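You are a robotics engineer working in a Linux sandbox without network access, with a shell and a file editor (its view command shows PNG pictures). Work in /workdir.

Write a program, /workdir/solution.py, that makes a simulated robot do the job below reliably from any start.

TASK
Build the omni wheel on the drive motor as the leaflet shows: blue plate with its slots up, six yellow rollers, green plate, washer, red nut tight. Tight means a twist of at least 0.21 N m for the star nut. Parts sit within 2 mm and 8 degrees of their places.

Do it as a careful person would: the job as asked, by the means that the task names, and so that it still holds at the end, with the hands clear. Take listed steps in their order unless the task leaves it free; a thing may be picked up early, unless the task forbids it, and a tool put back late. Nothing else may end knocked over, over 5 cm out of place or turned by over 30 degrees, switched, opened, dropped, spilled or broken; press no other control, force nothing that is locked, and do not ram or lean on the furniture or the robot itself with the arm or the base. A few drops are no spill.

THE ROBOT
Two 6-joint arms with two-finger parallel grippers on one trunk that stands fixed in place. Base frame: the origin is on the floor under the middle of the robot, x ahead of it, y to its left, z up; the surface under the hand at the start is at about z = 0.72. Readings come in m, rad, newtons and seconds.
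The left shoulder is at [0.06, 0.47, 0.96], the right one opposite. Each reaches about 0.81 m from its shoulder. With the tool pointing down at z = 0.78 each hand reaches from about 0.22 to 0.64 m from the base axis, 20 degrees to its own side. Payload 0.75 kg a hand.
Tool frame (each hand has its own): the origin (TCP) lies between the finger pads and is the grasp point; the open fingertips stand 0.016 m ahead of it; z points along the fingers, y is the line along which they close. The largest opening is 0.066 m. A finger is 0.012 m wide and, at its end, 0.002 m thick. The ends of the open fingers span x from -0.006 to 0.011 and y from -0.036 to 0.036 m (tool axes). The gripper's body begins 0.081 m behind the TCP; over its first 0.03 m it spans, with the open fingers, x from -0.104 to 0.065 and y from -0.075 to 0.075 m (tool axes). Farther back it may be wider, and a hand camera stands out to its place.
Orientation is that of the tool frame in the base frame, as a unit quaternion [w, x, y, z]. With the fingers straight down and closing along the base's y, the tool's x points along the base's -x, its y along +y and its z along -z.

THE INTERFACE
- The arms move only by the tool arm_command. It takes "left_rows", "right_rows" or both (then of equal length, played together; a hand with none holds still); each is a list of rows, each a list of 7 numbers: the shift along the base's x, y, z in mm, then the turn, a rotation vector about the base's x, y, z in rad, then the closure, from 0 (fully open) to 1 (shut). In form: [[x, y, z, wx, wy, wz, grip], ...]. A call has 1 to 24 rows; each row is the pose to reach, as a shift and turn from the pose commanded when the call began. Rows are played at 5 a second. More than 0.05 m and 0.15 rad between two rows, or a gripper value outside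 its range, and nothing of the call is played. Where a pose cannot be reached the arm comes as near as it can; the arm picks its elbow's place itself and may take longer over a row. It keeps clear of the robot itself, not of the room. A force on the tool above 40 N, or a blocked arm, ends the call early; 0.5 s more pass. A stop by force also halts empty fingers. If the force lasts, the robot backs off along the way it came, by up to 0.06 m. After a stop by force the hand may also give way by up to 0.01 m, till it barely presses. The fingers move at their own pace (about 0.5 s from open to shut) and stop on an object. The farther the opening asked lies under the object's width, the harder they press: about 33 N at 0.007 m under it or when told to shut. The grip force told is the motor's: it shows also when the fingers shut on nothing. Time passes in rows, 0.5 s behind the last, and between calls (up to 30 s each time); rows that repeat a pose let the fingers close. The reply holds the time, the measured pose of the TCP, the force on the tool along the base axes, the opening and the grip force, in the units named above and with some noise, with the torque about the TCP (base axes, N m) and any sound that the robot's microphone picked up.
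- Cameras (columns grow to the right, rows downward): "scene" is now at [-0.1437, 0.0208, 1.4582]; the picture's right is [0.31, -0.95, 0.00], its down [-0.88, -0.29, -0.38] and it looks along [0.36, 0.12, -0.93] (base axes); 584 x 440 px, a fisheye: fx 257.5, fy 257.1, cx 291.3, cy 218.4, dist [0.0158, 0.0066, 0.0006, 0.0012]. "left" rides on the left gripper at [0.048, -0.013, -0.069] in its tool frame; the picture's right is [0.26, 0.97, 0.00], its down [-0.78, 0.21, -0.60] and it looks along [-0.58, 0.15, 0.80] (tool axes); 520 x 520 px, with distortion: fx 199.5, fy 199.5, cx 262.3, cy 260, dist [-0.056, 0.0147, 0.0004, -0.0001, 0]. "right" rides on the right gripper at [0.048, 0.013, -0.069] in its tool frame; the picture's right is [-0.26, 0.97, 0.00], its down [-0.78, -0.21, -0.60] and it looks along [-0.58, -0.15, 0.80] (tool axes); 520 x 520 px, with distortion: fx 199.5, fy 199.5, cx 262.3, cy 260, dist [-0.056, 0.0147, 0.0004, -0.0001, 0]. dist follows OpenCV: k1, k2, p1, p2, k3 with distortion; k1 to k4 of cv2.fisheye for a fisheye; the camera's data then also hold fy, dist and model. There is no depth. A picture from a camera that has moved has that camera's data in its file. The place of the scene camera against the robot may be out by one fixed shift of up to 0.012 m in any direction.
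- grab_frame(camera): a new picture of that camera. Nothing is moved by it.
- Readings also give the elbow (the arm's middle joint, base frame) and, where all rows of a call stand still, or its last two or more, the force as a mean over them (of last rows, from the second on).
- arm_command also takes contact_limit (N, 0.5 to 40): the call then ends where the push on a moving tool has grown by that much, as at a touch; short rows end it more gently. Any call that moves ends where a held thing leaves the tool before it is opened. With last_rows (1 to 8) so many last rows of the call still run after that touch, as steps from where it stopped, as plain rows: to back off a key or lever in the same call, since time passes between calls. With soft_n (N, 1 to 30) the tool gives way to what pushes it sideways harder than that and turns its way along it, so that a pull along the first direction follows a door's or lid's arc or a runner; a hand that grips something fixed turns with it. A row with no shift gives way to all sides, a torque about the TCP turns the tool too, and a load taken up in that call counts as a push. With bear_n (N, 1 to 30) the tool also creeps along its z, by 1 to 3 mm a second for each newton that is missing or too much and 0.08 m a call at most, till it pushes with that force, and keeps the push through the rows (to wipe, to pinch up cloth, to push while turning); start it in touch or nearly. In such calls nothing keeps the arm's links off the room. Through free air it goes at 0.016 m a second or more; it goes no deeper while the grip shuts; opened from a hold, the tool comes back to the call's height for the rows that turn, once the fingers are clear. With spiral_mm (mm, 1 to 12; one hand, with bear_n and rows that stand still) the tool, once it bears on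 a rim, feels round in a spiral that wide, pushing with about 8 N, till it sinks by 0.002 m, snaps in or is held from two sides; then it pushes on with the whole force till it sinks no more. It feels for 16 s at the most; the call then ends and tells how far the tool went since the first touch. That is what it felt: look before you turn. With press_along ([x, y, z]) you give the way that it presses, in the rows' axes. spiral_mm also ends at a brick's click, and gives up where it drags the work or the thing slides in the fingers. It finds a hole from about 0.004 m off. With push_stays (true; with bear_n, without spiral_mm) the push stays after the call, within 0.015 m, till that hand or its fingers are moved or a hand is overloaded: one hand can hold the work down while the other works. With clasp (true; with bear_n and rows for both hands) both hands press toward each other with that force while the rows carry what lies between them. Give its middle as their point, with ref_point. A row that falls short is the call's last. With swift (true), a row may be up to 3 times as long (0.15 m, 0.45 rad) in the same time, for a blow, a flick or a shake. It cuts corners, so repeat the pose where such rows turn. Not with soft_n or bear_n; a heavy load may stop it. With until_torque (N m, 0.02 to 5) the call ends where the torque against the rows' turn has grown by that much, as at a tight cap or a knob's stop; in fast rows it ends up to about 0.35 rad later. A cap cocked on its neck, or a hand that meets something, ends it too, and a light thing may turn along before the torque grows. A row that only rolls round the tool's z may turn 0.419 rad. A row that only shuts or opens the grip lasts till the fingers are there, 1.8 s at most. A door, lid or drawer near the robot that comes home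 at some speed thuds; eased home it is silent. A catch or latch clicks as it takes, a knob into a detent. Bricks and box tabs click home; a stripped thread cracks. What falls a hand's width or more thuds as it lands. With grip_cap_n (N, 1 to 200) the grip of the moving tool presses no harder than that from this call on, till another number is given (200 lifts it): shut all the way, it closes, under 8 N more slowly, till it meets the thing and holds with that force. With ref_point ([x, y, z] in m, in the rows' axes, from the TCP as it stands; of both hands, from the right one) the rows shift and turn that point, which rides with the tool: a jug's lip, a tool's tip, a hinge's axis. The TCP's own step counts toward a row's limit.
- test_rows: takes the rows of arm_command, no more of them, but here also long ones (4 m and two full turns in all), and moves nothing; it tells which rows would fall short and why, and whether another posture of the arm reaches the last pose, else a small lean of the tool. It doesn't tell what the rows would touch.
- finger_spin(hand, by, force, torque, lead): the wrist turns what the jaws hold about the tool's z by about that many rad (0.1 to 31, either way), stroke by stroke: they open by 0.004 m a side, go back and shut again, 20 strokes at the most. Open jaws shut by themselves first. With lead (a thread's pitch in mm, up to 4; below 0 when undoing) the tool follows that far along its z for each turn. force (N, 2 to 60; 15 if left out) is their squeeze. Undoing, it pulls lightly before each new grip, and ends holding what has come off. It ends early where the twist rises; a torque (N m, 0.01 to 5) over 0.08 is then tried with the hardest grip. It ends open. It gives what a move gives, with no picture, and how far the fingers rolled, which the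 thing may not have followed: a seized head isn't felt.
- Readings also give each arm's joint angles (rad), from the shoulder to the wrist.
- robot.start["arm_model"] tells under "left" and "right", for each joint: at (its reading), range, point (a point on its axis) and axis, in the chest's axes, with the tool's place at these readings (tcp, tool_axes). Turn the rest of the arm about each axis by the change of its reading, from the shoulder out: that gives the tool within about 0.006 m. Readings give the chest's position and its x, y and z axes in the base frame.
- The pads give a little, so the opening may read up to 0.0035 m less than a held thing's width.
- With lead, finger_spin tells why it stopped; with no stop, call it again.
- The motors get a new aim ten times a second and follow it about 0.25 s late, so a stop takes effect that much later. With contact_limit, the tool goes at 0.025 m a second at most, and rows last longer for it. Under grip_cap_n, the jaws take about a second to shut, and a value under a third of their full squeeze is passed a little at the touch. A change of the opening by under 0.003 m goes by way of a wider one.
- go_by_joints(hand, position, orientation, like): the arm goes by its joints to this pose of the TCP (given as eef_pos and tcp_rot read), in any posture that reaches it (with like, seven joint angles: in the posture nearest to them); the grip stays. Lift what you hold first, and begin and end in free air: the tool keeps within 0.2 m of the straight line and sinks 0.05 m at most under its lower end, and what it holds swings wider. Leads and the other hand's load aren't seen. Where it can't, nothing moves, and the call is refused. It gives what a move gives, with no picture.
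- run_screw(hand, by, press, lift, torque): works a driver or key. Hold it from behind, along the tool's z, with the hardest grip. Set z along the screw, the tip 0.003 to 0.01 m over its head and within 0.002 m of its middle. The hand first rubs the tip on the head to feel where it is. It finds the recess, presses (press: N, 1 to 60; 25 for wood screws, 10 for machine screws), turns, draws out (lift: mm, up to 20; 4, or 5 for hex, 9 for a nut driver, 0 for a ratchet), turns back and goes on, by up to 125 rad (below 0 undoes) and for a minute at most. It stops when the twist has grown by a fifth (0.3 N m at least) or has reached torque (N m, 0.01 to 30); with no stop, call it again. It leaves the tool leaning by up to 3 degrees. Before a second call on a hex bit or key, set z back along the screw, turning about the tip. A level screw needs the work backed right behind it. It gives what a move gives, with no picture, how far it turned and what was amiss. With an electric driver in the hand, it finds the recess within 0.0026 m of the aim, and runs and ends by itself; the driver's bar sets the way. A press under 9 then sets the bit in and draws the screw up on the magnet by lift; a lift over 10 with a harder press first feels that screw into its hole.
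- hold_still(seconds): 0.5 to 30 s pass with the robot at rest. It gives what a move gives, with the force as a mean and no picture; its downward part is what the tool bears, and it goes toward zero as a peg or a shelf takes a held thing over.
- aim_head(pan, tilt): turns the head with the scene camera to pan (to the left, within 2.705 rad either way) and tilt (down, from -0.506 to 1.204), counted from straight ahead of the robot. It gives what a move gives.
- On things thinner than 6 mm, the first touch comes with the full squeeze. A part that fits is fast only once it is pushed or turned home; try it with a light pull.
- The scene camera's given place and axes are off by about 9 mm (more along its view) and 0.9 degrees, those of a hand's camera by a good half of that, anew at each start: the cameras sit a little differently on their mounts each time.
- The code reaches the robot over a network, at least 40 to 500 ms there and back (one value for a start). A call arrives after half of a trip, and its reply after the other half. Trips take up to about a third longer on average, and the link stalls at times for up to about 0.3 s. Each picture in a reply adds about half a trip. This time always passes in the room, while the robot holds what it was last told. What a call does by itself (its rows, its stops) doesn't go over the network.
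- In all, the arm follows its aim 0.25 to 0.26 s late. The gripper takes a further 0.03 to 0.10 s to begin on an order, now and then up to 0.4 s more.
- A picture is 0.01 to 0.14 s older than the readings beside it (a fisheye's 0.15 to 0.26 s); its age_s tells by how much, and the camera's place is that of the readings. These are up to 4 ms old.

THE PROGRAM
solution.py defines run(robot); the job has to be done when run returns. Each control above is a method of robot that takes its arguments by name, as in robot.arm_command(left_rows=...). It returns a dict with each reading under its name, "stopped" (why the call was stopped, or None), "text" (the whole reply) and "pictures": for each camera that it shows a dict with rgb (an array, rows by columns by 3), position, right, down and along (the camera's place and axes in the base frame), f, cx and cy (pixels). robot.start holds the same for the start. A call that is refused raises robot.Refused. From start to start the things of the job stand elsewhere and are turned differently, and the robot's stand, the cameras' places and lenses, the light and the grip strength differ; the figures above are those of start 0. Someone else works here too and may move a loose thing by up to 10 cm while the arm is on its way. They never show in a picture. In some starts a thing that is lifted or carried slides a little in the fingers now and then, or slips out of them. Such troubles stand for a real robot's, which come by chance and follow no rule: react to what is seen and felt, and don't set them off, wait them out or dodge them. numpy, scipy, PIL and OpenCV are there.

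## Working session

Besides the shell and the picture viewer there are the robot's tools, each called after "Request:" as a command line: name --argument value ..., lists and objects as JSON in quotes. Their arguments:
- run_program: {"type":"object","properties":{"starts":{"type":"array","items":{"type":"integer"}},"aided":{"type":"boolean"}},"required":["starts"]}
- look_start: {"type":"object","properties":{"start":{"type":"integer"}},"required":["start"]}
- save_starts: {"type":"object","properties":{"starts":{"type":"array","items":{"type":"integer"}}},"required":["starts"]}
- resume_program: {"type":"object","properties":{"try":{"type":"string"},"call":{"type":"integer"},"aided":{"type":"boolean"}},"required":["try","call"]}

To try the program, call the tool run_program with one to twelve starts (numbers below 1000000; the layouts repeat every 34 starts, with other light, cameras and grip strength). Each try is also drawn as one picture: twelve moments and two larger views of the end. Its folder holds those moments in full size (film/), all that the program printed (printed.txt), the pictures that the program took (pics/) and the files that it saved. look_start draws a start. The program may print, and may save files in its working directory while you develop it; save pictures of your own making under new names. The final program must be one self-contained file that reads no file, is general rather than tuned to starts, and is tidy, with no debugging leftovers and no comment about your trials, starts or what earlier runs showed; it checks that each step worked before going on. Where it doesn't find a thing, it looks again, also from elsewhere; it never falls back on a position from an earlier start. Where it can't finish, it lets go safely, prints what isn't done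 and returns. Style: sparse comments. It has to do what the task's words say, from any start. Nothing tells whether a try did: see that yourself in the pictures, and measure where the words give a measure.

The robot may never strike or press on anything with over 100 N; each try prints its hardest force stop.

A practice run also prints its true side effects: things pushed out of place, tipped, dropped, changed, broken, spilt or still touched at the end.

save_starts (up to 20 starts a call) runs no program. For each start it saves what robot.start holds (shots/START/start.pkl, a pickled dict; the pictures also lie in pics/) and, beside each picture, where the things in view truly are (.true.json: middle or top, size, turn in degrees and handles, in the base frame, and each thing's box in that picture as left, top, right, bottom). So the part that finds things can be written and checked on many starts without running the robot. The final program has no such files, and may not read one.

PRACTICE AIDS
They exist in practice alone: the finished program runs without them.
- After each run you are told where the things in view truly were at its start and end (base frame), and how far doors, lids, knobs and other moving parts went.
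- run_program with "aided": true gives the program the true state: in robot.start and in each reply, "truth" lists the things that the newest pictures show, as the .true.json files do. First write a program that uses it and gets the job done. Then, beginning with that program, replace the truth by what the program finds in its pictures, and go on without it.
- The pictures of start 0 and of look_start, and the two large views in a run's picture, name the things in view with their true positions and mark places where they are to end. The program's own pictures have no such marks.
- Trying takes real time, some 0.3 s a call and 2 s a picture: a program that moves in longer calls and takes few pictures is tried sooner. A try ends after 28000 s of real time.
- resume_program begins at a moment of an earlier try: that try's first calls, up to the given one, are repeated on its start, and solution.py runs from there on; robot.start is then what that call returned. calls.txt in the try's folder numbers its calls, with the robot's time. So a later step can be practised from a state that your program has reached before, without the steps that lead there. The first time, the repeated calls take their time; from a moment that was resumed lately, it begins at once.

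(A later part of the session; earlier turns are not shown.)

Request:
run_program --starts '[9,16,19,26,21,23,30,12,33,1,13,20]' --aided true

```text
start 9: the program ran to its end; ended at 1046 s after 561 calls; force stops 0; side effects: ow pads is still touched; picture: runs/022_start9/film.png
truly, at the start (base frame, m): slotted plate middle [0.433, 0.01, 0.742], turned -76.0 degrees; wheel roller middle [0.277, 0.455, 0.73], turned 71.0 degrees; wheel roller middle [0.349, -0.031, 0.73], turned 81.0 degrees; wheel roller middle [0.397, 0.507, 0.73], turned -25.0 degrees; wheel roller middle [0.29, 0.174, 0.73], turned 99.0 degrees; wheel roller middle [0.362, 0.166, 0.73], turned -169.0 degrees; wheel roller middle [0.544, 0.16, 0.73], turned 56.0 degrees; cover plate middle [0.554, -0.115, 0.728], turned 85.0 degrees; thick washer middle [0.439, -0.074, 0.741], turned -86.0 degrees; star nut middle [0.325, 0.1, 0.732], turned 18.0 degrees; plate holder middle [0.435, -0.02, 0.731], turned -86.0 degrees; roller holder middle [0.355, 0.35, 0.726], turned -90.0 degrees
truly, at the end (base frame, m): cover plate middle [0.45, 0.165, 0.818], turned 149.0 degrees; thick washer middle [0.467, -0.078, 0.731], turned -62.0 degrees; star nut middle [0.325, 0.1, 0.732], turned 18.0 degrees; plate holder middle [0.439, -0.029, 0.731], turned -82.0 degrees; roller holder middle [0.355, 0.35, 0.726], turned -90.0 degrees
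<run_path>._Stop: cap
real 1923 sim 1046 calls 561 troubles 9

start 16: the program ran to its end; ended at 1643 s after 1046 calls; force stops 0; side effects: none; picture: runs/022_start16/film.png
truly, at the start (base frame, m): slotted plate middle [0.414, -0.284, 0.742], turned -93.0 degrees; wheel roller middle [0.523, -0.181, 0.738], turned 31.0 degrees; wheel roller middle [0.401, -0.082, 0.73], turned -116.0 degrees; wheel roller middle [0.329, 0.115, 0.73], turned -102.0 degrees; wheel roller middle [0.395, -0.134, 0.73], turned 23.0 degrees; wheel roller middle [0.604, -0.105, 0.73], turned -73.0 degrees; wheel roller middle [0.435, 0.199, 0.73], turned 54.0 degrees; cover plate middle [0.636, -0.21, 0.728], turned -92.0 degrees; thick washer middle [0.394, -0.367, 0.741], turned -103.0 degrees; star nut middle [0.523, -0.304, 0.732], turned 154.0 degrees; roller holder middle [0.405, 0.05, 0.726], turned -90.0 degrees; wheel leaflet middle [0.591, 0.155, 0.853], turned -90.0 degrees; plate holder middle [0.407, -0.314, 0.731], turned -103.0 degrees
truly, at the end (base frame, m): slotted plate middle [0.5, -0.135, 0.805], turned 29.0 degrees; wheel roller middle [0.53, -0.118, 0.807], turned -61.0 degrees; wheel roller middle [0.53, -0.152, 0.807], turned 60.0 degrees; wheel roller middle [0.501, -0.101, 0.807], turned 0.0 degrees; wheel roller middle [0.5, -0.169, 0.807], turned 179.0 degrees; wheel roller middle [0.471, -0.151, 0.807], turned -61.0 degrees; wheel roller middle [0.471, -0.117, 0.807], turned -121.0 degrees; cover plate middle [0.5, -0.135, 0.818], turned -151.0 degrees; thick washer middle [0.499, -0.135, 0.828], turned 32.0 degrees; star nut middle [0.5, -0.135, 0.843], turned -163.0 degrees; plate holder middle [0.407, -0.314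, 0.731], turned -103.0 degrees; folded orange t-shirt middle [0.249, 0.763, 0.772], turned -90.0 degrees; folded orange t-shirt middle [0.25, 0.758, 0.751], turned -89.0 degrees; folded orange t-shirt middle [0.25, 0.764, 0.73], turned -91.0 degrees
tight True
real 3201 sim 1643 calls 1046 troubles 1

start 19: the program ran to its end; ended at 1664 s after 940 calls; force stops 0; side effects: none; picture: runs/022_start19/film.png
truly, at the start (base frame, m): slotted plate middle [0.503, -0.211, 0.742], turned -88.0 degrees; wheel roller middle [0.591, -0.098, 0.739], turned 169.0 degrees; wheel roller middle [0.372, 0.096, 0.73], turned -154.0 degrees; wheel roller middle [0.451, -0.023, 0.73], turned 9.0 degrees; wheel roller middle [0.392, -0.007, 0.73], turned 104.0 degrees; wheel roller middle [0.494, 0.304, 0.73], turned -85.0 degrees; wheel roller middle [0.424, -0.01, 0.73], turned -171.0 degrees; cover plate middle [0.639, -0.195, 0.728], turned -123.0 degrees; thick washer middle [0.491, -0.295, 0.741], turned -98.0 degrees; star nut middle [0.677, -0.33, 0.732], turned 162.0 degrees; plate holder middle [0.499, -0.24, 0.731], turned -98.0 degrees; roller holder middle [0.453, 0.12, 0.726], turned -89.0 degrees; wheel leaflet middle [0.631, 0.194, 0.853], turned -93.0 degrees
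truly, at the end (base frame, m): slotted plate middle [0.55, -0.085, 0.805], turned -89.0 degrees; wheel roller middle [0.55, -0.051, 0.807], turned 1.0 degrees; wheel roller middle [0.579, -0.102, 0.807], turned -119.0 degrees; cover plate middle [0.55, -0.085, 0.818], turned -150.0 degrees; thick washer middle [0.55, -0.085, 0.828], turned -154.0 degrees; star nut middle [0.55, -0.085, 0.843], turned 145.0 degrees; folded orange t-shirt middle [0.3, 0.813, 0.772], turned -90.0 degrees; folded orange t-shirt middle [0.3, 0.808, 0.751], turned -89.0 degrees; plate holder middle [0.501, -0.24, 0.731], turned -97.0 degrees; folded orange t-shirt middle [0.3, 0.813, 0.73], turned -91.0 degrees
tight True
real 3060 sim 1664 calls 940 troubles 1

start 26: the program ran to its end; ended at 1241 s after 647 calls; force stops 0; side effects: none; picture: runs/022_start26/film.png
truly, at the start (base frame, m): slotted plate middle [0.368, -0.021, 0.742], turned -58.0 degrees; wheel roller middle [0.349, 0.497, 0.73], turned 14.0 degrees; wheel roller middle [0.367, 0.167, 0.73], turned 118.0 degrees; wheel roller middle [0.289, 0.283, 0.73], turned -147.0 degrees; wheel roller middle [0.287, 0.195, 0.73], turned 75.0 degrees; wheel roller middle [0.36, 0.24, 0.731], turned -18.0 degrees; wheel roller middle [0.548, 0.18, 0.73], turned -129.0 degrees; cover plate middle [0.544, 0.049, 0.728], turned -143.0 degrees; thick washer middle [0.4, -0.1, 0.741], turned -68.0 degrees; star nut middle [0.339, 0.221, 0.732], turned 0.0 degrees; plate holder middle [0.379, -0.048, 0.731], turned -68.0 degrees; roller holder middle [0.355, 0.35, 0.726], turned -90.0 degrees; wheel leaflet middle [0.524, 0.459, 0.853], turned -88.0 degrees
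truly, at the end (base frame, m): slotted plate middle [0.45, 0.165, 0.805], turned 30.0 degrees; wheel roller middle [0.48, 0.148, 0.807], turned 60.0 degrees; wheel roller middle [0.421, 0.148, 0.807], turned -60.0 degrees; wheel roller middle [0.45, 0.131, 0.807], turned 179.0 degrees; wheel roller middle [0.48, 0.182, 0.807], turned -60.0 degrees; wheel roller middle [0.45, 0.199, 0.807], turned 0.0 degrees; wheel roller middle [0.421, 0.182, 0.807], turned 60.0 degrees; cover plate middle [0.45, 0.165, 0.818], turned -90.0 degrees; thick washer middle [0.45, 0.166, 0.828], turned 12.0 degrees; star nut middle [0.45, 0.165, 0.843], turned 117.0 degrees; roller holder middle [0.355, 0.35, 0.726], turned -90.0 degrees; wheel leaflet middle [0.524, 0.459, 0.853], turned -88.0 degrees
tight True
real 2319 sim 1241 calls 647 troubles 4

start 21: the program ran to its end; ended at 1078 s after 621 calls; force stops 0; side effects: none; picture: runs/022_start21/film.png
truly, at the start (base frame, m): slotted plate middle [0.439, -0.232, 0.742], turned -45.0 degrees; wheel roller middle [0.495, -0.01, 0.738], turned -161.0 degrees; wheel roller middle [0.291, -0.137, 0.73], turned 101.0 degrees; wheel roller middle [0.354, 0.313, 0.73], turned -89.0 degrees; wheel roller middle [0.395, 0.118, 0.739], turned -126.0 degrees; wheel roller middle [0.278, 0.107, 0.73], turned 147.0 degrees; wheel roller middle [0.297, 0.324, 0.73], turned -144.0 degrees; cover plate middle [0.357, 0.004, 0.728], turned 163.0 degrees; thick washer middle [0.488, -0.301, 0.741], turned -55.0 degrees; star nut middle [0.573, 0.0, 0.732], turned 80.0 degrees; roller holder middle [0.355, 0.15, 0.726], turned -90.0 degrees; wheel leaflet middle [0.542, 0.253, 0.853], turned -92.0 degrees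; plate holder middle [0.456, -0.256, 0.731], turned -55.0 degrees
truly, at the end (base frame, m): slotted plate middle [0.45, -0.035, 0.805], turned -90.0 degrees; wheel roller middle [0.421, -0.051, 0.807], turned 119.0 degrees; wheel roller middle [0.48, -0.018, 0.807], turned -61.0 degrees; wheel roller middle [0.479, -0.052, 0.807], turned -121.0 degrees; wheel roller middle [0.45, -0.069, 0.807], turned 179.0 degrees; wheel roller middle [0.45, -0.002, 0.807], turned 180.0 degrees; wheel roller middle [0.421, -0.018, 0.807], turned -120.0 degrees; cover plate middle [0.45, -0.035, 0.818], turned -151.0 degrees; star nut middle [0.45, -0.035, 0.843], turned -89.0 degrees; plate holder middle [0.455, -0.256, 0.731], turned -56.0 degrees; wheel leaflet middle [0.542, 0.253, 0.853], turned -92.0 degrees; roller holder middle [0.355, 0.151, 0.726], turned -90.0 degrees
tight True
real 2028 sim 1078 calls 621 troubles 0

start 23: the program ran to its end; ended at 530 s after 245 calls; force stops 0; side effects: none; picture: runs/022_start23/film.png
truly, at the start (base frame, m): slotted plate middle [0.355, -0.111, 0.742], turned -65.0 degrees; wheel roller middle [0.571, 0.052, 0.73], turned 85.0 degrees; wheel roller middle [0.331, -0.013, 0.73], turned 72.0 degrees; wheel roller middle [0.252, 0.184, 0.73], turned 51.0 degrees; wheel roller middle [0.285, 0.128, 0.73], turned 104.0 degrees; wheel roller middle [0.566, 0.092, 0.73], turned 104.0 degrees; wheel roller middle [0.294, 0.041, 0.73], turned 90.0 degrees; cover plate middle [0.503, -0.076, 0.728], turned -139.0 degrees; thick washer middle [0.377, -0.193, 0.741], turned -75.0 degrees; star nut middle [0.352, 0.083, 0.732], turned -4.0 degrees; roller holder middle [0.355, 0.25, 0.726], turned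 -90.0 degrees; plate holder middle [0.363, -0.14, 0.731], turned -75.0 degrees; wheel leaflet middle [0.531, 0.362, 0.853], turned -87.0 degrees
truly, at the end (base frame, m): slotted plate middle [0.45, 0.065, 0.805], turned 32.0 degrees; wheel roller middle [0.571, 0.052, 0.73], turned 85.0 degrees; wheel roller middle [0.48, 0.05, 0.807], turned 62.0 degrees; wheel roller middle [0.449, 0.099, 0.807], turned 3.0 degrees; wheel roller middle [0.566, 0.092, 0.73], turned 104.0 degrees; cover plate middle [0.503, -0.076, 0.728], turned -139.0 degrees; thick washer middle [0.377, -0.194, 0.741], turned -75.0 degrees; star nut middle [0.352, 0.083, 0.732], turned -4.0 degrees; roller holder middle [0.355, 0.25, 0.726], turned -90.0 degrees; plate holder middle [0.363, -0.141, 0.731], turned -75.0 degrees; wheel leaflet middle [0.531, 0.362, 0.853], turned -87.0 degrees
<run_path>._Stop: cap
real 1158 sim 530 calls 245 troubles 9

start 30: the program ran to its end; ended at 1987 s after 1228 calls; force stops 0; side effects: none; picture: runs/022_start30/film.png
truly, at the start (base frame, m): slotted plate middle [0.42, -0.031, 0.742], turned -97.0 degrees; wheel roller middle [0.347, 0.51, 0.73], turned -61.0 degrees; wheel roller middle [0.333, 0.193, 0.73], turned -40.0 degrees; wheel roller middle [0.293, 0.041, 0.73], turned -171.0 degrees; wheel roller middle [0.553, 0.135, 0.73], turned 37.0 degrees; wheel roller middle [0.296, 0.137, 0.73], turned 155.0 degrees; wheel roller middle [0.474, 0.06, 0.73], turned -23.0 degrees; cover plate middle [0.593, -0.003, 0.728], turned 51.0 degrees; thick washer middle [0.396, -0.113, 0.741], turned -107.0 degrees; star nut middle [0.58, -0.128, 0.732], turned -144.0 degrees; plate holder middle [0.412, -0.06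, 0.731], turned -107.0 degrees; roller holder middle [0.355, 0.35, 0.726], turned -90.0 degrees
truly, at the end (base frame, m): slotted plate middle [0.45, 0.165, 0.805], turned -27.0 degrees; wheel roller middle [0.48, 0.15, 0.807], turned -117.0 degrees; wheel roller middle [0.422, 0.146, 0.807], turned 123.0 degrees; wheel roller middle [0.448, 0.199, 0.807], turned -176.0 degrees; wheel roller middle [0.452, 0.131, 0.807], turned -177.0 degrees; wheel roller middle [0.42, 0.181, 0.807], turned -117.0 degrees; cover plate middle [0.45, 0.165, 0.818], turned 153.0 degrees; thick washer middle [0.45, 0.166, 0.828], turned -113.0 degrees; star nut middle [0.45, 0.165, 0.843], turned 1.0 degrees; roller holder middle [0.355, 0.35, 0.726], turned -90.0 degrees; wheel leaflet middle [0.535, 0.454, 0.853], turned -90.0 degrees
tight True
real 3683 sim 1987 calls 1228 troubles 3

start 12: the program ran to its end; ended at 1152 s after 597 calls; force stops 0; side effects: none; picture: runs/022_start12/film.png
truly, at the start (base frame, m): slotted plate middle [0.397, -0.195, 0.742], turned -94.0 degrees; wheel roller middle [0.297, -0.099, 0.73], turned 68.0 degrees; wheel roller middle [0.322, -0.042, 0.73], turned 173.0 degrees; wheel roller middle [0.503, -0.121, 0.73], turned -148.0 degrees; wheel roller middle [0.314, 0.007, 0.73], turned -102.0 degrees; wheel roller middle [0.377, 0.033, 0.73], turned 103.0 degrees; wheel roller middle [0.354, 0.289, 0.73], turned -110.0 degrees; cover plate middle [0.562, -0.333, 0.728], turned 90.0 degrees; thick washer middle [0.376, -0.277, 0.741], turned -104.0 degrees; star nut middle [0.48, -0.379, 0.732], turned 87.0 degrees; roller holder middle [0.355, 0.15, 0.726], turned -90.0 degrees; plate holder middle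 [0.389, -0.224, 0.731], turned -104.0 degrees; wheel leaflet middle [0.523, 0.24, 0.853], turned -93.0 degrees
truly, at the end (base frame, m): slotted plate middle [0.45, -0.035, 0.805], turned -31.0 degrees; wheel roller middle [0.451, -0.001, 0.807], turned -1.0 degrees; wheel roller middle [0.421, -0.018, 0.807], turned 59.0 degrees; wheel roller middle [0.48, -0.053, 0.807], turned 59.0 degrees; cover plate middle [0.45, -0.035, 0.818], turned -151.0 degrees; thick washer middle [0.45, -0.035, 0.828], turned -178.0 degrees; star nut middle [0.45, -0.035, 0.843], turned -166.0 degrees; wheel leaflet middle [0.523, 0.24, 0.853], turned -93.0 degrees; plate holder middle [0.389, -0.225, 0.731], turned -105.0 degrees; roller holder middle [0.355, 0.15, 0.726], turned -90.0 degrees
tight True
real 2259 sim 1152 calls 597 troubles 3

start 33: the program ran to its end; ended at 1253 s after 640 calls; force stops 0; side effects: none; picture: runs/022_start33/film.png
truly, at the start (base frame, m): slotted plate middle [0.416, -0.311, 0.742], turned -82.0 degrees; wheel roller middle [0.384, 0.199, 0.73], turned 115.0 degrees; wheel roller middle [0.303, 0.078, 0.739], turned 29.0 degrees; wheel roller middle [0.492, -0.143, 0.738], turned -11.0 degrees; wheel roller middle [0.54, -0.092, 0.73], turned 56.0 degrees; wheel roller middle [0.416, 0.024, 0.73], turned -70.0 degrees; cover plate middle [0.339, -0.158, 0.728], turned -139.0 degrees; thick washer middle [0.412, -0.396, 0.741], turned -92.0 degrees; star nut middle [0.32, -0.32, 0.732], turned 69.0 degrees; roller holder middle [0.343, 0.048, 0.726], turned -92.0 degrees; wheel leaflet middle [0.541, 0.155, 0.853], turned -90.0 degrees; plate holder middle [0.414, -0.341, 0.731], turned -92.0 degrees
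truly, at the end (base frame, m): slotted plate middle [0.45, -0.135, 0.805], turned 90.0 degrees; wheel roller middle [0.42, -0.118, 0.807], turned 60.0 degrees; wheel roller middle [0.479, -0.118, 0.807], turned 120.0 degrees; wheel roller middle [0.48, -0.152, 0.807], turned -120.0 degrees; wheel roller middle [0.45, -0.169, 0.807], turned -179.0 degrees; wheel roller middle [0.45, -0.101, 0.807], turned 0.0 degrees; wheel roller middle [0.421, -0.152, 0.807], turned 121.0 degrees; cover plate middle [0.45, -0.135, 0.818], turned -90.0 degrees; thick washer middle [0.45, -0.135, 0.828], turned 65.0 degrees; star nut middle [0.45, -0.135, 0.843], turned -152.0 degrees; plate holder middle [0.414, -0.341, 0.731], turned -92.0 degrees; folded orange t-shirt middle [0.2, 0.763, 0.772], turned -90.0 degrees; folded orange t-shirt middle [0.2, 0.758, 0.751], turned -89.0 degrees; folded orange t-shirt middle [0.2, 0.763, 0.73], turned -91.0 degrees
tight True
real 2305 sim 1253 calls 640 troubles 0

start 1: the program ran to its end; ended at 1036 s after 366 calls; force stops 0; side effects: none; picture: runs/022_start1/film.png
truly, at the start (base frame, m): slotted plate middle [0.479, -0.117, 0.742], turned -75.0 degrees; wheel roller middle [0.561, 0.024, 0.733], turned -175.0 degrees; wheel roller middle [0.434, 0.333, 0.73], turned 33.0 degrees; wheel roller middle [0.625, -0.077, 0.73], turned -155.0 degrees; wheel roller middle [0.391, 0.048, 0.73], turned 55.0 degrees; wheel roller middle [0.323, 0.166, 0.73], turned -111.0 degrees; wheel roller middle [0.393, -0.07, 0.73], turned -128.0 degrees; cover plate middle [0.611, -0.207, 0.728], turned -79.0 degrees; thick washer middle [0.487, -0.202, 0.741], turned -85.0 degrees; star nut middle [0.388, -0.199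, 0.732], turned 152.0 degrees; roller holder middle [0.405, 0.2, 0.726], turned -90.0 degrees; wheel leaflet middle [0.588, 0.308, 0.853], turned -93.0 degrees; plate holder middle [0.482, -0.147, 0.731], turned -85.0 degrees
truly, at the end (base frame, m): slotted plate middle [0.5, 0.015, 0.805], turned -90.0 degrees; wheel roller middle [0.561, 0.024, 0.733], turned -175.0 degrees; wheel roller middle [0.499, -0.019, 0.807], turned 180.0 degrees; wheel roller middle [0.529, 0.032, 0.807], turned -60.0 degrees; wheel roller middle [0.47, 0.032, 0.807], turned 60.0 degrees; wheel roller middle [0.529, -0.002, 0.807], turned 60.0 degrees; wheel roller middle [0.47, -0.002, 0.807], turned 120.0 degrees; cover plate middle [0.611, -0.207, 0.728], turned -79.0 degrees; thick washer middle [0.487, -0.202, 0.741], turned -85.0 degrees; star nut middle [0.388, -0.199, 0.732], turned 152.0 degrees; plate holder middle [0.482, -0.147, 0.731], turned -85.0 degrees; roller holder middle [0.405, 0.2, 0.726], turned -90.0 degrees; wheel leaflet middle [0.588, 0.308, 0.853], turned -93.0 degrees
<run_path>._Stop: cap
real 1918 sim 1035 calls 366 troubles 9

start 13: the program ran to its end; ended at 1332 s after 674 calls; force stops 0; side effects: none; picture: runs/022_start13/film.png
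truly, at the start (base frame, m): slotted plate middle [0.415, -0.254, 0.742], turned -77.0 degrees; wheel roller middle [0.402, 0.214, 0.73], turned 147.0 degrees; wheel roller middle [0.438, 0.162, 0.73], turned -179.0 degrees; wheel roller middle [0.51, -0.213, 0.731], turned 5.0 degrees; wheel roller middle [0.4, -0.098, 0.73], turned 108.0 degrees; wheel roller middle [0.619, -0.159, 0.73], turned -177.0 degrees; wheel roller middle [0.318, -0.26, 0.73], turned 133.0 degrees; cover plate middle [0.533, -0.33, 0.728], turned -2.0 degrees; thick washer middle [0.419, -0.339, 0.741], turned -87.0 degrees; star nut middle [0.386, -0.415, 0.732], turned -101.0 degrees; roller holder middle [0.405, 0.05, 0.726], turned -90.0 degrees; plate holder middle [0.417, -0.284, 0.731], turned -87.0 degrees; wheel leaflet middle [0.591, 0.155, 0.853], turned -90.0 degrees
truly, at the end (base frame, m): slotted plate middle [0.5, -0.135, 0.805], turned 150.0 degrees; wheel roller middle [0.501, -0.101, 0.807], turned 0.0 degrees; wheel roller middle [0.471, -0.117, 0.807], turned -120.0 degrees; wheel roller middle [0.5, -0.168, 0.807], turned 180.0 degrees; wheel roller middle [0.529, -0.152, 0.807], turned 60.0 degrees; wheel roller middle [0.53, -0.118, 0.807], turned -60.0 degrees; wheel roller middle [0.471, -0.151, 0.807], turned 119.0 degrees; cover plate middle [0.5, -0.135, 0.818], turned 30.0 degrees; thick washer middle [0.5, -0.135, 0.828], turned 167.0 degrees; star nut middle [0.5, -0.135, 0.843], turned 89.0 degrees; plate holder middle [0.417, -0.284, 0.731], turned -87.0 degrees; folded orange t-shirt middle [0.25, 0.763, 0.772], turned -90.0 degrees; folded orange t-shirt middle [0.25, 0.758, 0.751], turned -89.0 degrees; folded orange t-shirt middle [0.25,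 0.763, 0.73], turned -91.0 degrees
tight True
real 2392 sim 1332 calls 674 troubles 0

start 20: the program ran to its end; ended at 1582 s after 949 calls; force stops 0; side effects: none; picture: runs/022_start20/film.png
truly, at the start (base frame, m): slotted plate middle [0.418, -0.165, 0.742], turned -73.0 degrees; wheel roller middle [0.426, 0.122, 0.73], turned 32.0 degrees; wheel roller middle [0.426, 0.241, 0.74], turned -126.0 degrees; wheel roller middle [0.416, 0.052, 0.73], turned -13.0 degrees; wheel roller middle [0.313, 0.145, 0.731], turned 120.0 degrees; wheel roller middle [0.464, -0.102, 0.73], turned 174.0 degrees; wheel roller middle [0.338, 0.085, 0.73], turned -61.0 degrees; cover plate middle [0.56, -0.184, 0.728], turned 122.0 degrees; thick washer middle [0.428, -0.25, 0.741], turned -83.0 degrees; star nut middle [0.364, -0.038, 0.732], turned 66.0 degrees; roller holder middle [0.404, 0.239, 0.726], turned -85.0 degrees; wheel leaflet middle [0.578, 0.308, 0.853], turned -93.0 degrees; plate holder middle [0.422, -0.195, 0.731], turned -83.0 degrees
truly, at the end (base frame, m): slotted plate middle [0.5, 0.015, 0.805], turned 28.0 degrees; wheel roller middle [0.499, -0.019, 0.807], turned 178.0 degrees; wheel roller middle [0.471, 0.033, 0.807], turned -122.0 degrees; wheel roller middle [0.501, 0.049, 0.807], turned -1.0 degrees; wheel roller middle [0.47, -0.001, 0.807], turned -62.0 degrees; wheel roller middle [0.53, 0.031, 0.807], turned -62.0 degrees; cover plate middle [0.5, 0.015, 0.818], turned 148.0 degrees; thick washer middle [0.5, 0.015, 0.828], turned -160.0 degrees; star nut middle [0.5, 0.015, 0.843], turned 74.0 degrees; roller holder middle [0.405, 0.24, 0.726], turned -85.0 degrees; wheel leaflet middle [0.578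, 0.308, 0.853], turned -93.0 degrees; plate holder middle [0.422, -0.195, 0.731], turned -83.0 degrees
tight True
real 2977 sim 1582 calls 949 troubles 3
```

```bash
cd /workdir && cp -r src src_022 && cat dev/log.sh; for s in 9 23 1; do echo "=== $s"; grep -n "trouble\|STOPPED\|SOUND" runs/022_start$s/log.txt | cut -c1-200; done
```

```text
# dev/log.sh run [grep -v pattern]
grep -v '^ *File\|^  *[a-z~^]' /workdir/runs/$1/log.txt | grep -v "${2:-XXXXX}" | cut -c1-200
=== 9
330: 203   441 trouble the grip on the roller failed
350: 219   471 trouble the grip on the roller failed
379: 241   506 trouble the grip on the roller failed
458: 299   592 trouble the roller has to be gripped anew
582: 375   722 trouble the arm is held up
588: 380   728 trouble the roller can't be made out in the hand
610: 392   748 trouble the arm is held up
630: 408   772 trouble the roller has to be gripped anew
732: 473   886 trouble the green plate has to be gripped anew
855: 541  1003 trouble the grip on the washer failed
863: 545  1010 trouble the washer is no longer where it was
890: 561  1046 trouble the arm is held up
914:    if s.clock>_CAP[0] or s.troubles>_CAP[1]: raise _Stop('cap')
=== 23
103:  52   166 STOPPED stopped in row 4 (right hand): the held thing left the tool; the commanded pose is now the measured one
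104:  52   166 trouble stopped in row 4 (right hand): the held thing left the tool; the commanded pose is now the measured one
217: 117   285 trouble the grip on the roller failed
390: 219   461 trouble the roller is out of reach
400: 224   481 trouble the roller is out of reach
414: 233   501 trouble the roller is out of reach
420: 236   507 trouble the roller is out of reach
428: 239   514 trouble the roller is out of reach
434: 242   523 trouble the roller is out of reach
442: 245   530 trouble the roller is out of reach
466:    if s.clock>_CAP[0] or s.troubles>_CAP[1]: raise _Stop('cap')
=== 1
358: 215   489 trouble the roller has to be gripped anew
426: 259   565 trouble the roller is out of reach
448: 275   632 trouble the roller is out of reach
469: 288   692 trouble the roller is out of reach
490: 301   751 trouble the roller is out of reach
511: 314   809 trouble the roller is out of reach
533: 327   865 trouble the roller is out of reach
554: 340   920 trouble the roller is out of reach
576: 353   977 trouble the roller is out of reach
598: 366  1035 trouble the roller is out of reach
622:    if s.clock>_CAP[0] or s.troubles>_CAP[1]: raise _Stop('cap')
```

```bash
cd /workdir && for s in 16 19 26 21 30 12 33 13 20; do echo "=== $s"; grep  "trouble\|STOPPED\|SOUND" runs/022_start$s/log.txt | grep -v anew| cut -c1-160; grep -c " stroke " runs/022_start$s/log.txt; done
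```

```text
=== 16
 165   368 trouble the arm is held up
 430   808 STOPPED stopped in row 4 (right hand): the torque grew by the amount asked; the commanded pose is now the measured one
 457   841 STOPPED stopped in row 4 (right hand): the torque grew by the amount asked; the commanded pose is now the measured one
 484   875 STOPPED stopped in row 4 (right hand): the torque grew by the amount asked; the commanded pose is now the measured one
 510   911 STOPPED stopped in row 10 (right hand): the torque grew by the amount asked; the commanded pose is now the measured one
 555   984 STOPPED stopped in row 4 (right hand): the torque grew by the amount asked; the commanded pose is now the measured one
 581  1016 STOPPED stopped in row 4 (right hand): the torque grew by the amount asked; the commanded pose is now the measured one
 612  1059 STOPPED stopped in row 4 (right hand): the torque grew by the amount asked; the commanded pose is now the measured one
 635  1089 STOPPED stopped in row 3 (right hand): the torque grew by the amount asked; the commanded pose is now the measured one
 673  1146 STOPPED stopped in row 4 (right hand): the torque grew by the amount asked; the commanded pose is now the measured one
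 697  1177 STOPPED stopped in row 4 (right hand): the torque grew by the amount asked; the commanded pose is now the measured one
 721  1207 STOPPED stopped in row 4 (right hand): the torque grew by the amount asked; the commanded pose is now the measured one
 753  1253 STOPPED stopped in row 4 (right hand): the torque grew by the amount asked; the commanded pose is now the measured one
 779  1286 STOPPED stopped in row 3 (right hand): the torque grew by the amount asked; the commanded pose is now the measured one
 816  1341 STOPPED stopped in row 3 (right hand): the torque grew by the amount asked; the commanded pose is now the measured one
 848  1384 STOPPED stopped in row 3 (right hand): the torque grew by the amount asked; the commanded pose is now the measured one
 890  1438 STOPPED stopped in row 3 (right hand): the torque grew by the amount asked; the commanded pose is now the measured one
 952  1517 STOPPED stopped in row 3 (right hand): the torque grew by the amount asked; the commanded pose is now the measured one
52
=== 19
 148   353 trouble out of reach
 423   833 STOPPED stopped in row 11 (right hand): the torque grew by the amount asked; the commanded pose is now the measured one
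 456   889 STOPPED stopped in row 11 (right hand): the torque grew by the amount asked; the commanded pose is now the measured one
 501   963 STOPPED stopped in row 5 (right hand): the torque grew by the amount asked; the commanded pose is now the measured one
 525   999 STOPPED stopped in row 6 (right hand): the torque grew by the amount asked; the commanded pose is now the measured one
 549  1035 STOPPED stopped in row 6 (right hand): the torque grew by the amount asked; the commanded pose is now the measured one
 574  1072 STOPPED stopped in row 6 (right hand): the torque grew by the amount asked; the commanded pose is now the measured one
 625  1166 STOPPED stopped in row 6 (right hand): the torque grew by the amount asked; the commanded pose is now the measured one
 648  1201 STOPPED stopped in row 6 (right hand): the torque grew by the amount asked; the commanded pose is now the measured one
 672  1236 STOPPED stopped in row 5 (right hand): the torque grew by the amount asked; the commanded pose is now the measured one
 698  1274 STOPPED stopped in row 5 (right hand): the torque grew by the amount asked; the commanded pose is now the measured one
 722  1309 STOPPED stopped in row 5 (right hand): the torque grew by the amount asked; the commanded pose is now the measured one
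 748  1347 STOPPED stopped in row 5 (right hand): the torque grew by the amount asked; the commanded pose is now the measured one
 781  1400 STOPPED stopped in row 5 (right hand): the torque grew by the amount asked; the commanded pose is now the measured one
 806  1436 STOPPED stopped in row 5 (right hand): the torque grew by the amount asked; the commanded pose is now the measured one
 874  1564 STOPPED stopped in row 7 (right hand): the torque grew by the amount asked; the commanded pose is now the measured one
 900  1602 STOPPED stopped in row 6 (right hand): the torque grew by the amount asked; the commanded pose is now the measured one
54
=== 26
 170   382 trouble the grip on the roller failed
 188   426 trouble the grip on the roller failed
 279   601 trouble the grip on the roller failed
 514   988 STOPPED stopped in row 4 (left hand): the torque grew by the amount asked; the commanded pose is now the measured one
 585  1135 trouble the nut can't be made out
 597  1155 STOPPED stopped in row 6 (left hand): the torque grew by the amount asked; the commanded pose is now the measured one
 635  1223 STOPPED stopped in row 19 (left hand): the held thing left the tool; the commanded pose is now the measured one
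24
=== 21
 475   791 STOPPED stopped in row 17 (right hand): the torque grew by the amount asked; the commanded pose is now the measured one
 607  1056 STOPPED stopped in row 20 (right hand): the held thing left the tool; the commanded pose is now the measured one
21
=== 30
 287   556 trouble the arm is held up
 341   662 trouble the grip on the washer failed
 346   674 trouble the washer is no longer where it was
 459   866 STOPPED stopped in row 4 (left hand): the torque grew by the amount asked; the commanded pose is now the measured one
 489   913 STOPPED stopped in row 5 (left hand): the torque grew by the amount asked; the commanded pose is now the measured one
 514   948 STOPPED stopped in row 6 (left hand): the torque grew by the amount asked; the commanded pose is now the measured one
 538   983 STOPPED stopped in row 4 (left hand): the torque grew by the amount asked; the commanded pose is now the measured one
 562  1016 STOPPED stopped in row 5 (left hand): the torque grew by the amount asked; the commanded pose is now the measured one
 586  1050 STOPPED stopped in row 4 (left hand): the torque grew by the amount asked; the commanded pose is now the measured one
 609  1082 STOPPED stopped in row 4 (left hand): the torque grew by the amount asked; the commanded pose is now the measured one
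 633  1118 STOPPED stopped in row 7 (left hand): the torque grew by the amount asked; the commanded pose is now the measured one
 656  1150 STOPPED stopped in row 4 (left hand): the torque grew by the amount asked; the commanded pose is now the measured one
 684  1197 STOPPED stopped in row 5 (left hand): the torque grew by the amount asked; the commanded pose is now the measured one
 708  1232 STOPPED stopped in row 5 (left hand): the torque grew by the amount asked; the commanded pose is now the measured one
 731  1262 STOPPED stopped in row 4 (left hand): the torque grew by the amount asked; the commanded pose is now the measured one
 760  1308 STOPPED stopped in row 4 (left hand): the torque grew by the amount asked; the commanded pose is now the measured one
 784  1341 STOPPED stopped in row 4 (left hand): the torque grew by the amount asked; the commanded pose is now the measured one
 814  1389 STOPPED stopped in row 6 (left hand): the torque grew by the amount asked; the commanded pose is now the measured one
 838  1422 STOPPED stopped in row 4 (left hand): the torque grew by the amount asked; the commanded pose is now the measured one
 866  1466 STOPPED stopped in row 4 (left hand): the torque grew by the amount asked; the commanded pose is now the measured one
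 889  1499 STOPPED stopped in row 4 (left hand): the torque grew by the amount asked; the commanded pose is now the measured one
 918  1544 STOPPED stopped in row 4 (left hand): the torque grew by the amount asked; the commanded pose is now the measured one
 941  1576 STOPPED stopped in row 4 (left hand): the torque grew by the amount asked; the commanded pose is now the measured one
 970  1622 STOPPED stopped in row 4 (left hand): the torque grew by the amount asked; the commanded pose is now the measured one
1000  1670 STOPPED stopped in row 4 (left hand): the torque grew by the amount asked; the commanded pose is now the measured one
1024  1702 STOPPED stopped in row 4 (left hand): the torque grew by the amount asked; the commanded pose is now the measured one
1051  1737 STOPPED stopped in row 4 (left hand): the torque grew by the amount asked; the commanded pose is now the measured one
1076  1771 STOPPED stopped in row 4 (left hand): the torque grew by the amount asked; the commanded pose is now the measured one
1099  1804 STOPPED stopped in row 4 (left hand): the torque grew by the amount asked; the commanded pose is now the measured one
1174  1911 STOPPED stopped in row 3 (left hand): the torque grew by the amount asked; the commanded pose is now the measured one
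1197  1943 STOPPED stopped in row 3 (left hand): the torque grew by the amount asked; the commanded pose is now the measured one
68
=== 12
 104   241 trouble the arm is held up
 110   252 trouble out of reach
 540  1060 STOPPED stopped in row 21 (right hand): the torque grew by the amount asked; the commanded pose is now the measured one
 569  1105 trouble the nut can't be made out
 583  1129 STOPPED stopped in row 14 (right hand): the held thing left the tool; the commanded pose is now the measured one
22
=== 33
 503   955 STOPPED stopped in row 20 (right hand): the torque grew by the amount asked; the commanded pose is now the measured one
 600  1180 STOPPED stopped in row 9 (right hand): the torque grew by the amount asked; the commanded pose is now the measured one
22
=== 13
 447   887 STOPPED stopped in row 6 (right hand): the torque grew by the amount asked; the commanded pose is now the measured one
 487   958 STOPPED stopped in row 9 (right hand): the torque grew by the amount asked; the commanded pose is now the measured one
 514   998 STOPPED stopped in row 7 (right hand): the torque grew by the amount asked; the commanded pose is now the measured one
 602  1187 STOPPED stopped in row 10 (right hand): the torque grew by the amount asked; the commanded pose is now the measured one
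26
=== 20
 244   499 trouble the arm is held up
 402   781 trouble the arm is held up
 409   789 trouble the arm is held up
 451   858 STOPPED stopped in row 4 (left hand): the torque grew by the amount asked; the commanded pose is now the measured one
 502   937 STOPPED stopped in row 4 (left hand): the torque grew by the amount asked; the commanded pose is now the measured one
 527   968 STOPPED stopped in row 4 (left hand): the torque grew by the amount asked; the commanded pose is now the measured one
 565  1023 STOPPED stopped in row 7 (left hand): the torque grew by the amount asked; the commanded pose is now the measured one
 603  1078 STOPPED stopped in row 4 (left hand): the torque grew by the amount asked; the commanded pose is now the measured one
 653  1152 STOPPED stopped in row 4 (left hand): the torque grew by the amount asked; the commanded pose is now the measured one
 684  1196 STOPPED stopped in row 4 (left hand): the torque grew by the amount asked; the commanded pose is now the measured one
 730  1264 STOPPED stopped in row 4 (left hand): the torque grew by the amount asked; the commanded pose is now the measured one
 786  1354 STOPPED stopped in row 8 (left hand): the torque grew by the amount asked; the commanded pose is now the measured one
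 813  1390 STOPPED stopped in row 4 (left hand): the torque grew by the amount asked; the commanded pose is now the measured one
54
```

```bash
cd /workdir && sed -n 305,385p runs/022_start9/log.txt | cut -c1-190
```

```text
 184   409 landed [-0.1, -0.5, 0.4, 0.0, -0.3, 1.4]
 185   410   slide [-0.1, -0.5, -6.1] extra [0.2, 0.4, -0.2] err [0.6, 0.9, -0.5] | q-pred [1.3, 2.5, -2.8, -0.6, 3.2, 1.9] pred [0, 11, 4, 3, -14, -1]
 186   411   slide [-0.6, -0.9, -5.6] extra [-2.6, -3.2, -1.1] err [1.2, 0.9, 0.3] | q-pred [2.4, 0.9, -2.1, 0.3, 0.9, 1.8] pred [-3, 10, 4, 5, -13, -17]
 186   411 down 0.22081240406490732
 188   415   follow l err [0.1, 0.6, -0.8, 0.2, 0.3, 0.5] half [4.7, 11.6, 9.9, 2.4, 2.9, 3.3] bend 1.27
 190      fit#95 blue plate pic 190 share 0.88 n 98 odd 2 blur 0.6 d [0.0, 0.4, -0.2, -0.1, -0.5, 0.3]
 190      fit#96 roller pic 190 share 1.00 n 19 odd 2 blur 1.6 d [-0.9, 1.0, 1.0, 0.1, -0.0, -1.0]
 190   416 sits [-0.0, 0.7, 0.1, -0.1, 0.5, 0.1] roller@[471.1, 187.3, 806.7] yaw -60.3 tilt 0.5 | err [-7.9, 5.3, -0.3] yaw -0.3 tilt 15
 190   416 checkpoint
 190   416 choose [[2.9, 2.3, 2.6], [3.4, 2.9, 3.2], [3.1, 2.5, 2.8]]
 190   416 plan left roller@[344.9, -26.5, 728.5] yaw -98.9 tilt 0.1 | err [-4.1, 4.5, -1.5] yaw 0.1 tilt 0 0 2
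 193   429   follow l err [-1.2, -0.2, 2.3, 0.1, -0.0, -0.3] half [4.7, 11.6, 9.9, 2.4, 2.9, 3.3] bend 1.02
 194      fit#97 roller pic 194 share 0.89 n 29 odd 2 blur 3.9 d [0.2, -1.3, 3.4, -2.5, -1.3, -1.1]
 194   429 seen roller@[345.6, -26.4, 728.2] yaw -99.1 tilt 0.3 | err [-3.4, 4.6, -1.8] yaw -0.1 tilt 0
 195   432   follow l err [2.4, -1.7, 0.6, -0.4, 0.0, 0.6] half [4.4, 11.8, 10.4, 2.4, 3.0, 3.3] bend 0.97
 196   433   slide [-2.4, 1.8, -6.6] extra [-2.3, -4.3, 0.2] err [2.8, -0.9, 0.7] | q-pred [3.3, -0.4, -0.8, 2.7, -5.9, -2.8] pred [-4, 12, 0, 5, 0, -8]
 197      fit#98 roller pic 197 share 0.80 n 31 odd 1 blur 0.9 d [-0.0, 0.4, 0.2, -0.3, -0.2, -0.6]
 197   433 seen roller@[345.7, -26.3, 728.4] yaw -98.9 tilt 0.3 | err [-3.3, 4.7, -1.6] yaw 0.1 tilt 0
 197   433 gate [-2.6, 0.9, -0.3, 0.0, -0.4, -0.6]
 198   435   slide [-2.3, 0.3, -6.0] extra [0.7, -1.2, 0.4] err [-0.7, -1.3, -1.6] | q-pred [-2.3, 2.7, 0.4, 2.1, -5.1, -2.0] pred [-3, 11, 0, 2, -7, -7]
 199   436   slide [0.9, 0.9, -2.2] extra [4.1, 1.5, -0.9] err [0.2, -1.0, -0.4] | q-pred [0.1, 1.1, -0.2, -0.5, -5.4, -5.0] pred [2, 4, 0, 0, -3, 6]
 200   438   slide [-0.2, 1.0, 0.4] extra [-0.4, -1.6, 3.0] err [0.3, -0.2, -0.5] | q-pred [0.7, 0.6, 0.0, -0.7, -2.1, -0.8] pred [0, 0, -2, 0, 7, 1]
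 200   438 landed [-0.3, 0.2, 0.5, -0.1, -0.5, -0.6]
 201   439   slide [-0.3, 0.2, -1.5] extra [0.0, -0.2, -3.5] err [0.5, -1.1, 0.9] | q-pred [-0.2, -1.2, 0.2, 0.9, -4.3, -0.0] pred [0, 3, 0, 0, -2, 0]
 202   440 closed 0.0263 33.2
 203   441 trouble the grip on the roller failed
 205   445   follow l err [-1.3, 0.6, -2.7, 0.0, 0.3, 0.0] half [4.1, 11.7, 9.7, 2.3, 2.4, 3.8] bend 0.97
 205   445 checkpoint
 205   445 choose [[2.9, 2.3, 2.6], [7.9, 7.4, 7.4], [3.1, 2.5, 2.8]]
 205   445 plan left roller@[281.7, 177.5, 728.8] yaw -80.8 tilt 0.1 | err [-168.3, 46.5, -78.2] yaw -79.8 tilt 45 0 0
 208   457   follow l err [-0.8, 0.8, -2.4, 0.5, 0.2, 0.3] half [4.1, 11.7, 9.7, 2.3, 2.4, 3.8] bend 1.70
 209      fit#99 roller pic 209 share 1.00 n 32 odd 1 blur 3.5 d [-0.4, 0.7, 2.1, -0.2, -0.3, -0.2]
 209   457 seen roller@[280.7, 177.2, 728.8] yaw -80.9 tilt 0.1 | err [-9.3, 3.2, -1.2] yaw 0.1 tilt 0
 210   460   follow l err [-0.6, 0.9, 0.2, 0.1, -0.1, 0.2] half [4.1, 11.4, 9.5, 2.1, 2.3, 3.9] bend 1.71
 211   461   slide [0.6, -1.0, -6.2] extra [-1.8, 0.3, -0.1] err [-1.3, 1.2, -0.3] | q-pred [0.1, 1.1, 1.2, -0.2, 1.1, 1.1] pred [0, 15, 0, -6, -16, 5]
 212      fit#100 roller pic 212 share 1.00 n 38 odd 1 blur 0.8 d [-0.2, 0.2, 0.7, 1.0, 0.2, -0.1]
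 212   461 seen roller@[280.4, 177.1, 729.1] yaw -80.7 tilt 0.1 | err [-9.6, 3.1, -0.9] yaw 0.3 tilt 0
 212   461 gate [0.9, -1.1, 0.6, 0.2, -1.1, -0.1]
 213   463   slide [1.4, -1.6, -5.1] extra [-1.8, 1.9, 0.1] err [-1.8, 1.9, -0.0] | q-pred [0.4, -0.8, 3.7, -1.2, -3.7, 2.5] pred [0, 12, 0, -4, -13, 6]
 214   465   slide [2.1, -2.2, -3.8] extra [-0.2, 4.0, 3.9] err [-3.0, 2.9, 3.0] | q-pred [-0.0, 1.7, 1.2, -0.5, 0.8, -0.3] pred [0, 0, 0, 0, 0, 3]
 215   466   slide [3.0, -2.9, -3.0] extra [0.4, -4.0, 2.0] err [-1.8, 1.4, -0.8] | q-pred [0.2, 2.6, -0.4, -1.4, -1.8, 4.7] pred [0, 16, -17, 2, 10, -4]
 216   467   slide [1.8, -1.4, 0.8] extra [1.4, 1.5, -0.5] err [0.1, 0.1, 0.4] | q-pred [0.4, -0.5, -0.7, 1.0, 2.2, 0.9] pred [0, 2, -10, 3, 7, 0]
 216   467 landed [-0.1, -0.1, -0.4, -0.1, -1.6, 0.5]
 217   468   slide [-0.1, -0.1, -2.4] extra [0.6, -0.6, -0.1] err [0.6, -0.5, 0.5] | q-pred [-0.6, -0.8, -1.3, 0.5, -0.3, -0.5] pred [0, 8, -4, 0, 0, 0]
 218   470 closed 0.0262 30.7
 219   471 trouble the grip on the roller failed
 221   474   follow l err [0.3, -0.2, 2.5, -0.2, -0.0, -0.3] half [4.2, 11.4, 8.9, 2.5, 2.6, 5.3] bend 1.69
 221   474 checkpoint
 221   474 choose [[7.3, 6.8, 7.1], [7.9, 7.4, 7.4], [3.1, 2.5, 2.8]]
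 221   474 plan left roller@[386.3, 509.6, 728.7] yaw -24.5 tilt 0.5 | err [96.3, 335.6, -1.3] yaw 56.5 tilt 0 0 0
 223   483   follow l err [0.5, 0.3, -1.8, -0.0, -0.3, -0.3] half [4.2, 11.4, 8.9, 2.5, 2.6, 5.3] bend 1.93
 224      fit#101 roller pic 224 share 1.00 n 32 odd 1 blur 3.6 d [-0.5, 1.0, 0.8, -2.0, -0.0, -0.6]
 224   483 seen roller@[385.9, 508.9, 729.2] yaw -24.2 tilt 0.2 | err [-11.1, 1.9, -0.8] yaw 0.8 tilt 0
 225   485   follow l err [0.7, 0.9, 1.5, 0.0, -0.2, 0.2] half [4.2, 11.2, 8.9, 2.6, 2.8, 5.3] bend 1.91
 226   487   slide [-0.7, -0.8, -7.5] extra [0.2, -2.0, -0.1] err [0.2, 0.4, 0.7] | q-pred [1.0, -1.3, -1.4, 0.7, 3.2, -0.5] pred [-1, 19, 5, -9, -24, 3]
 227      fit#102 roller pic 227 share 1.00 n 36 odd 1 blur 0.8 d [-0.1, 0.3, 0.4, 0.3, 0.1, 0.1]
 227   487 seen roller@[385.9, 508.8, 729.5] yaw -24.2 tilt 0.1 | err [-11.1, 1.8, -0.5] yaw 0.8 tilt 0
 227   487 gate [-0.3, -0.6, -0.4, 0.3, 0.1, -0.7]
 228   489   slide [0.4, -0.5, -6.1] extra [-0.4, 0.1, 0.0] err [-0.7, 0.3, -0.4] | q-pred [0.7, 1.0, 0.8, 0.9, -1.8, 0.2] pred [-1, 17, 0, -6, -17, 7]
 229   490   slide [1.1, -0.2, -3.4] extra [-1.1, -0.1, 0.3] err [-1.1, -0.2, 0.4] | q-pred [0.4, -0.5, 0.2, -0.7, 0.1, -1.7] pred [-1, 9, 0, -3, -9, 3]
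 230   491   slide [1.1, 0.2, -0.4] extra [-1.5, 1.8, 0.4] err [-2.2, -0.3, 0.1] | q-pred [0.1, 0.2, 2.2, 1.0, 0.2, -0.1] pred [0, 0, 0, 0, 0, 5]
 231   492   slide [2.2, 0.3, -0.1] extra [-2.4, -2.2, -0.3] err [-3.3, -1.0, -0.3] | q-pred [-1.1, -0.2, 3.0, 1.1, 1.7, 0.7] pred [0, 0, 0, -2, -3, 0]
 232   495   follow l err [-1.5, -0.7, 0.4, -0.1, 0.3, -0.2] half [4.6, 11.4, 8.9, 2.7, 3.0, 5.3] bend 1.92
 233   496   slide [1.6, 0.7, -6.4] extra [-2.1, -1.0, -0.2] err [-1.4, -1.3, -1.0] | q-pred [-1.1, 3.5, -0.2, -1.7, -1.5, 3.0] pred [0, 18, 0, -6, -19, 5]
 234      fit#103 roller pic 234 share 1.00 n 37 odd 1 blur 0.6 d [0.1, -0.2, 1.2, 0.1, -0.6, -0.1]
 234   496 seen roller@[386.0, 508.6, 729.3] yaw -24.5 tilt 0.1 | err [-11.0, 1.6, -0.7] yaw 0.5 tilt 0
 234   496 gate [1.4, 1.0, 0.6, 0.3, -0.0, -0.1]
 235   498   slide [2.1, 1.2, -5.1] extra [-2.1, -1.7, 0.0] err [-2.4, -1.3, -0.2] | q-pred [0.2, 1.4, 0.8, -0.4, -0.8, 2.2] pred [0, 14, 0, -5, -14, 5]
 236   499   slide [2.8, 1.4, -3.6] extra [-3.3, 2.9, 3.5] err [-3.1, -0.3, 3.4] | q-pred [0.4, 0.5, 0.1, -0.4, 0.2, 2.7] pred [3, 0, 0, 0, 0, 9]
 237   501   slide [3.1, 0.3, -3.4] extra [3.6, -2.1, 2.4] err [-1.6, -0.4, 0.9] | q-pred [-0.5, -0.3, -3.3, 0.9, 2.3, 0.7] pred [0, 14, -10, 0, 6, -4]
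 238   502   slide [1.6, 0.4, -0.9] extra [0.3, -0.2, 0.1] err [0.4, -0.5, -0.3] | q-pred [-1.5, 1.4, -1.7, 0.3, 0.5, -0.7] pred [0, 6, -7, 0, 1, -1]
 238   502 landed [-0.4, 0.5, 0.3, 0.6, -0.4, 0.4]
 239   503   slide [-0.4, 0.5, -1.7] extra [-1.2, 2.3, -0.9] err [0.2, -0.4, -0.1] | q-pred [-1.1, 0.5, -0.3, -0.2, -0.8, -0.4] pred [1, 5, 0, 0, -4, 1]
 240   504 closed 0.0249 33.1
 241   506 trouble the grip on the roller failed
 243   509   follow l err [0.9, 0.2, 1.5, 0.1, -0.2, 0.1] half [4.4, 11.5, 7.7, 2.7, 2.4, 5.4] bend 1.90
 243   509 checkpoint
 243   509 choose [[7.3, 6.8, 7.1], [7.9, 7.4, 7.4], [7.5, 7.0, 7.3]]
 243   509 plan left roller@[386.0, 508.6, 729.3] yaw -24.5 tilt 0.1 | err [-11.0, 1.6, -0.7] yaw 0.5 tilt 0 0 0
 245      fit#104 roller pic 245 share 0.07 n 2 odd 1 blur 0.6 d [-0.2, 0.4, -0.5, 0.0, 0.1, 0.1]
 245      fit#105 roller pic 245 share 1.00 n 31 odd 0 blur 6.1 d [-1.6, 0.7, 1.6, -3.3, 0.1, -0.5]
```

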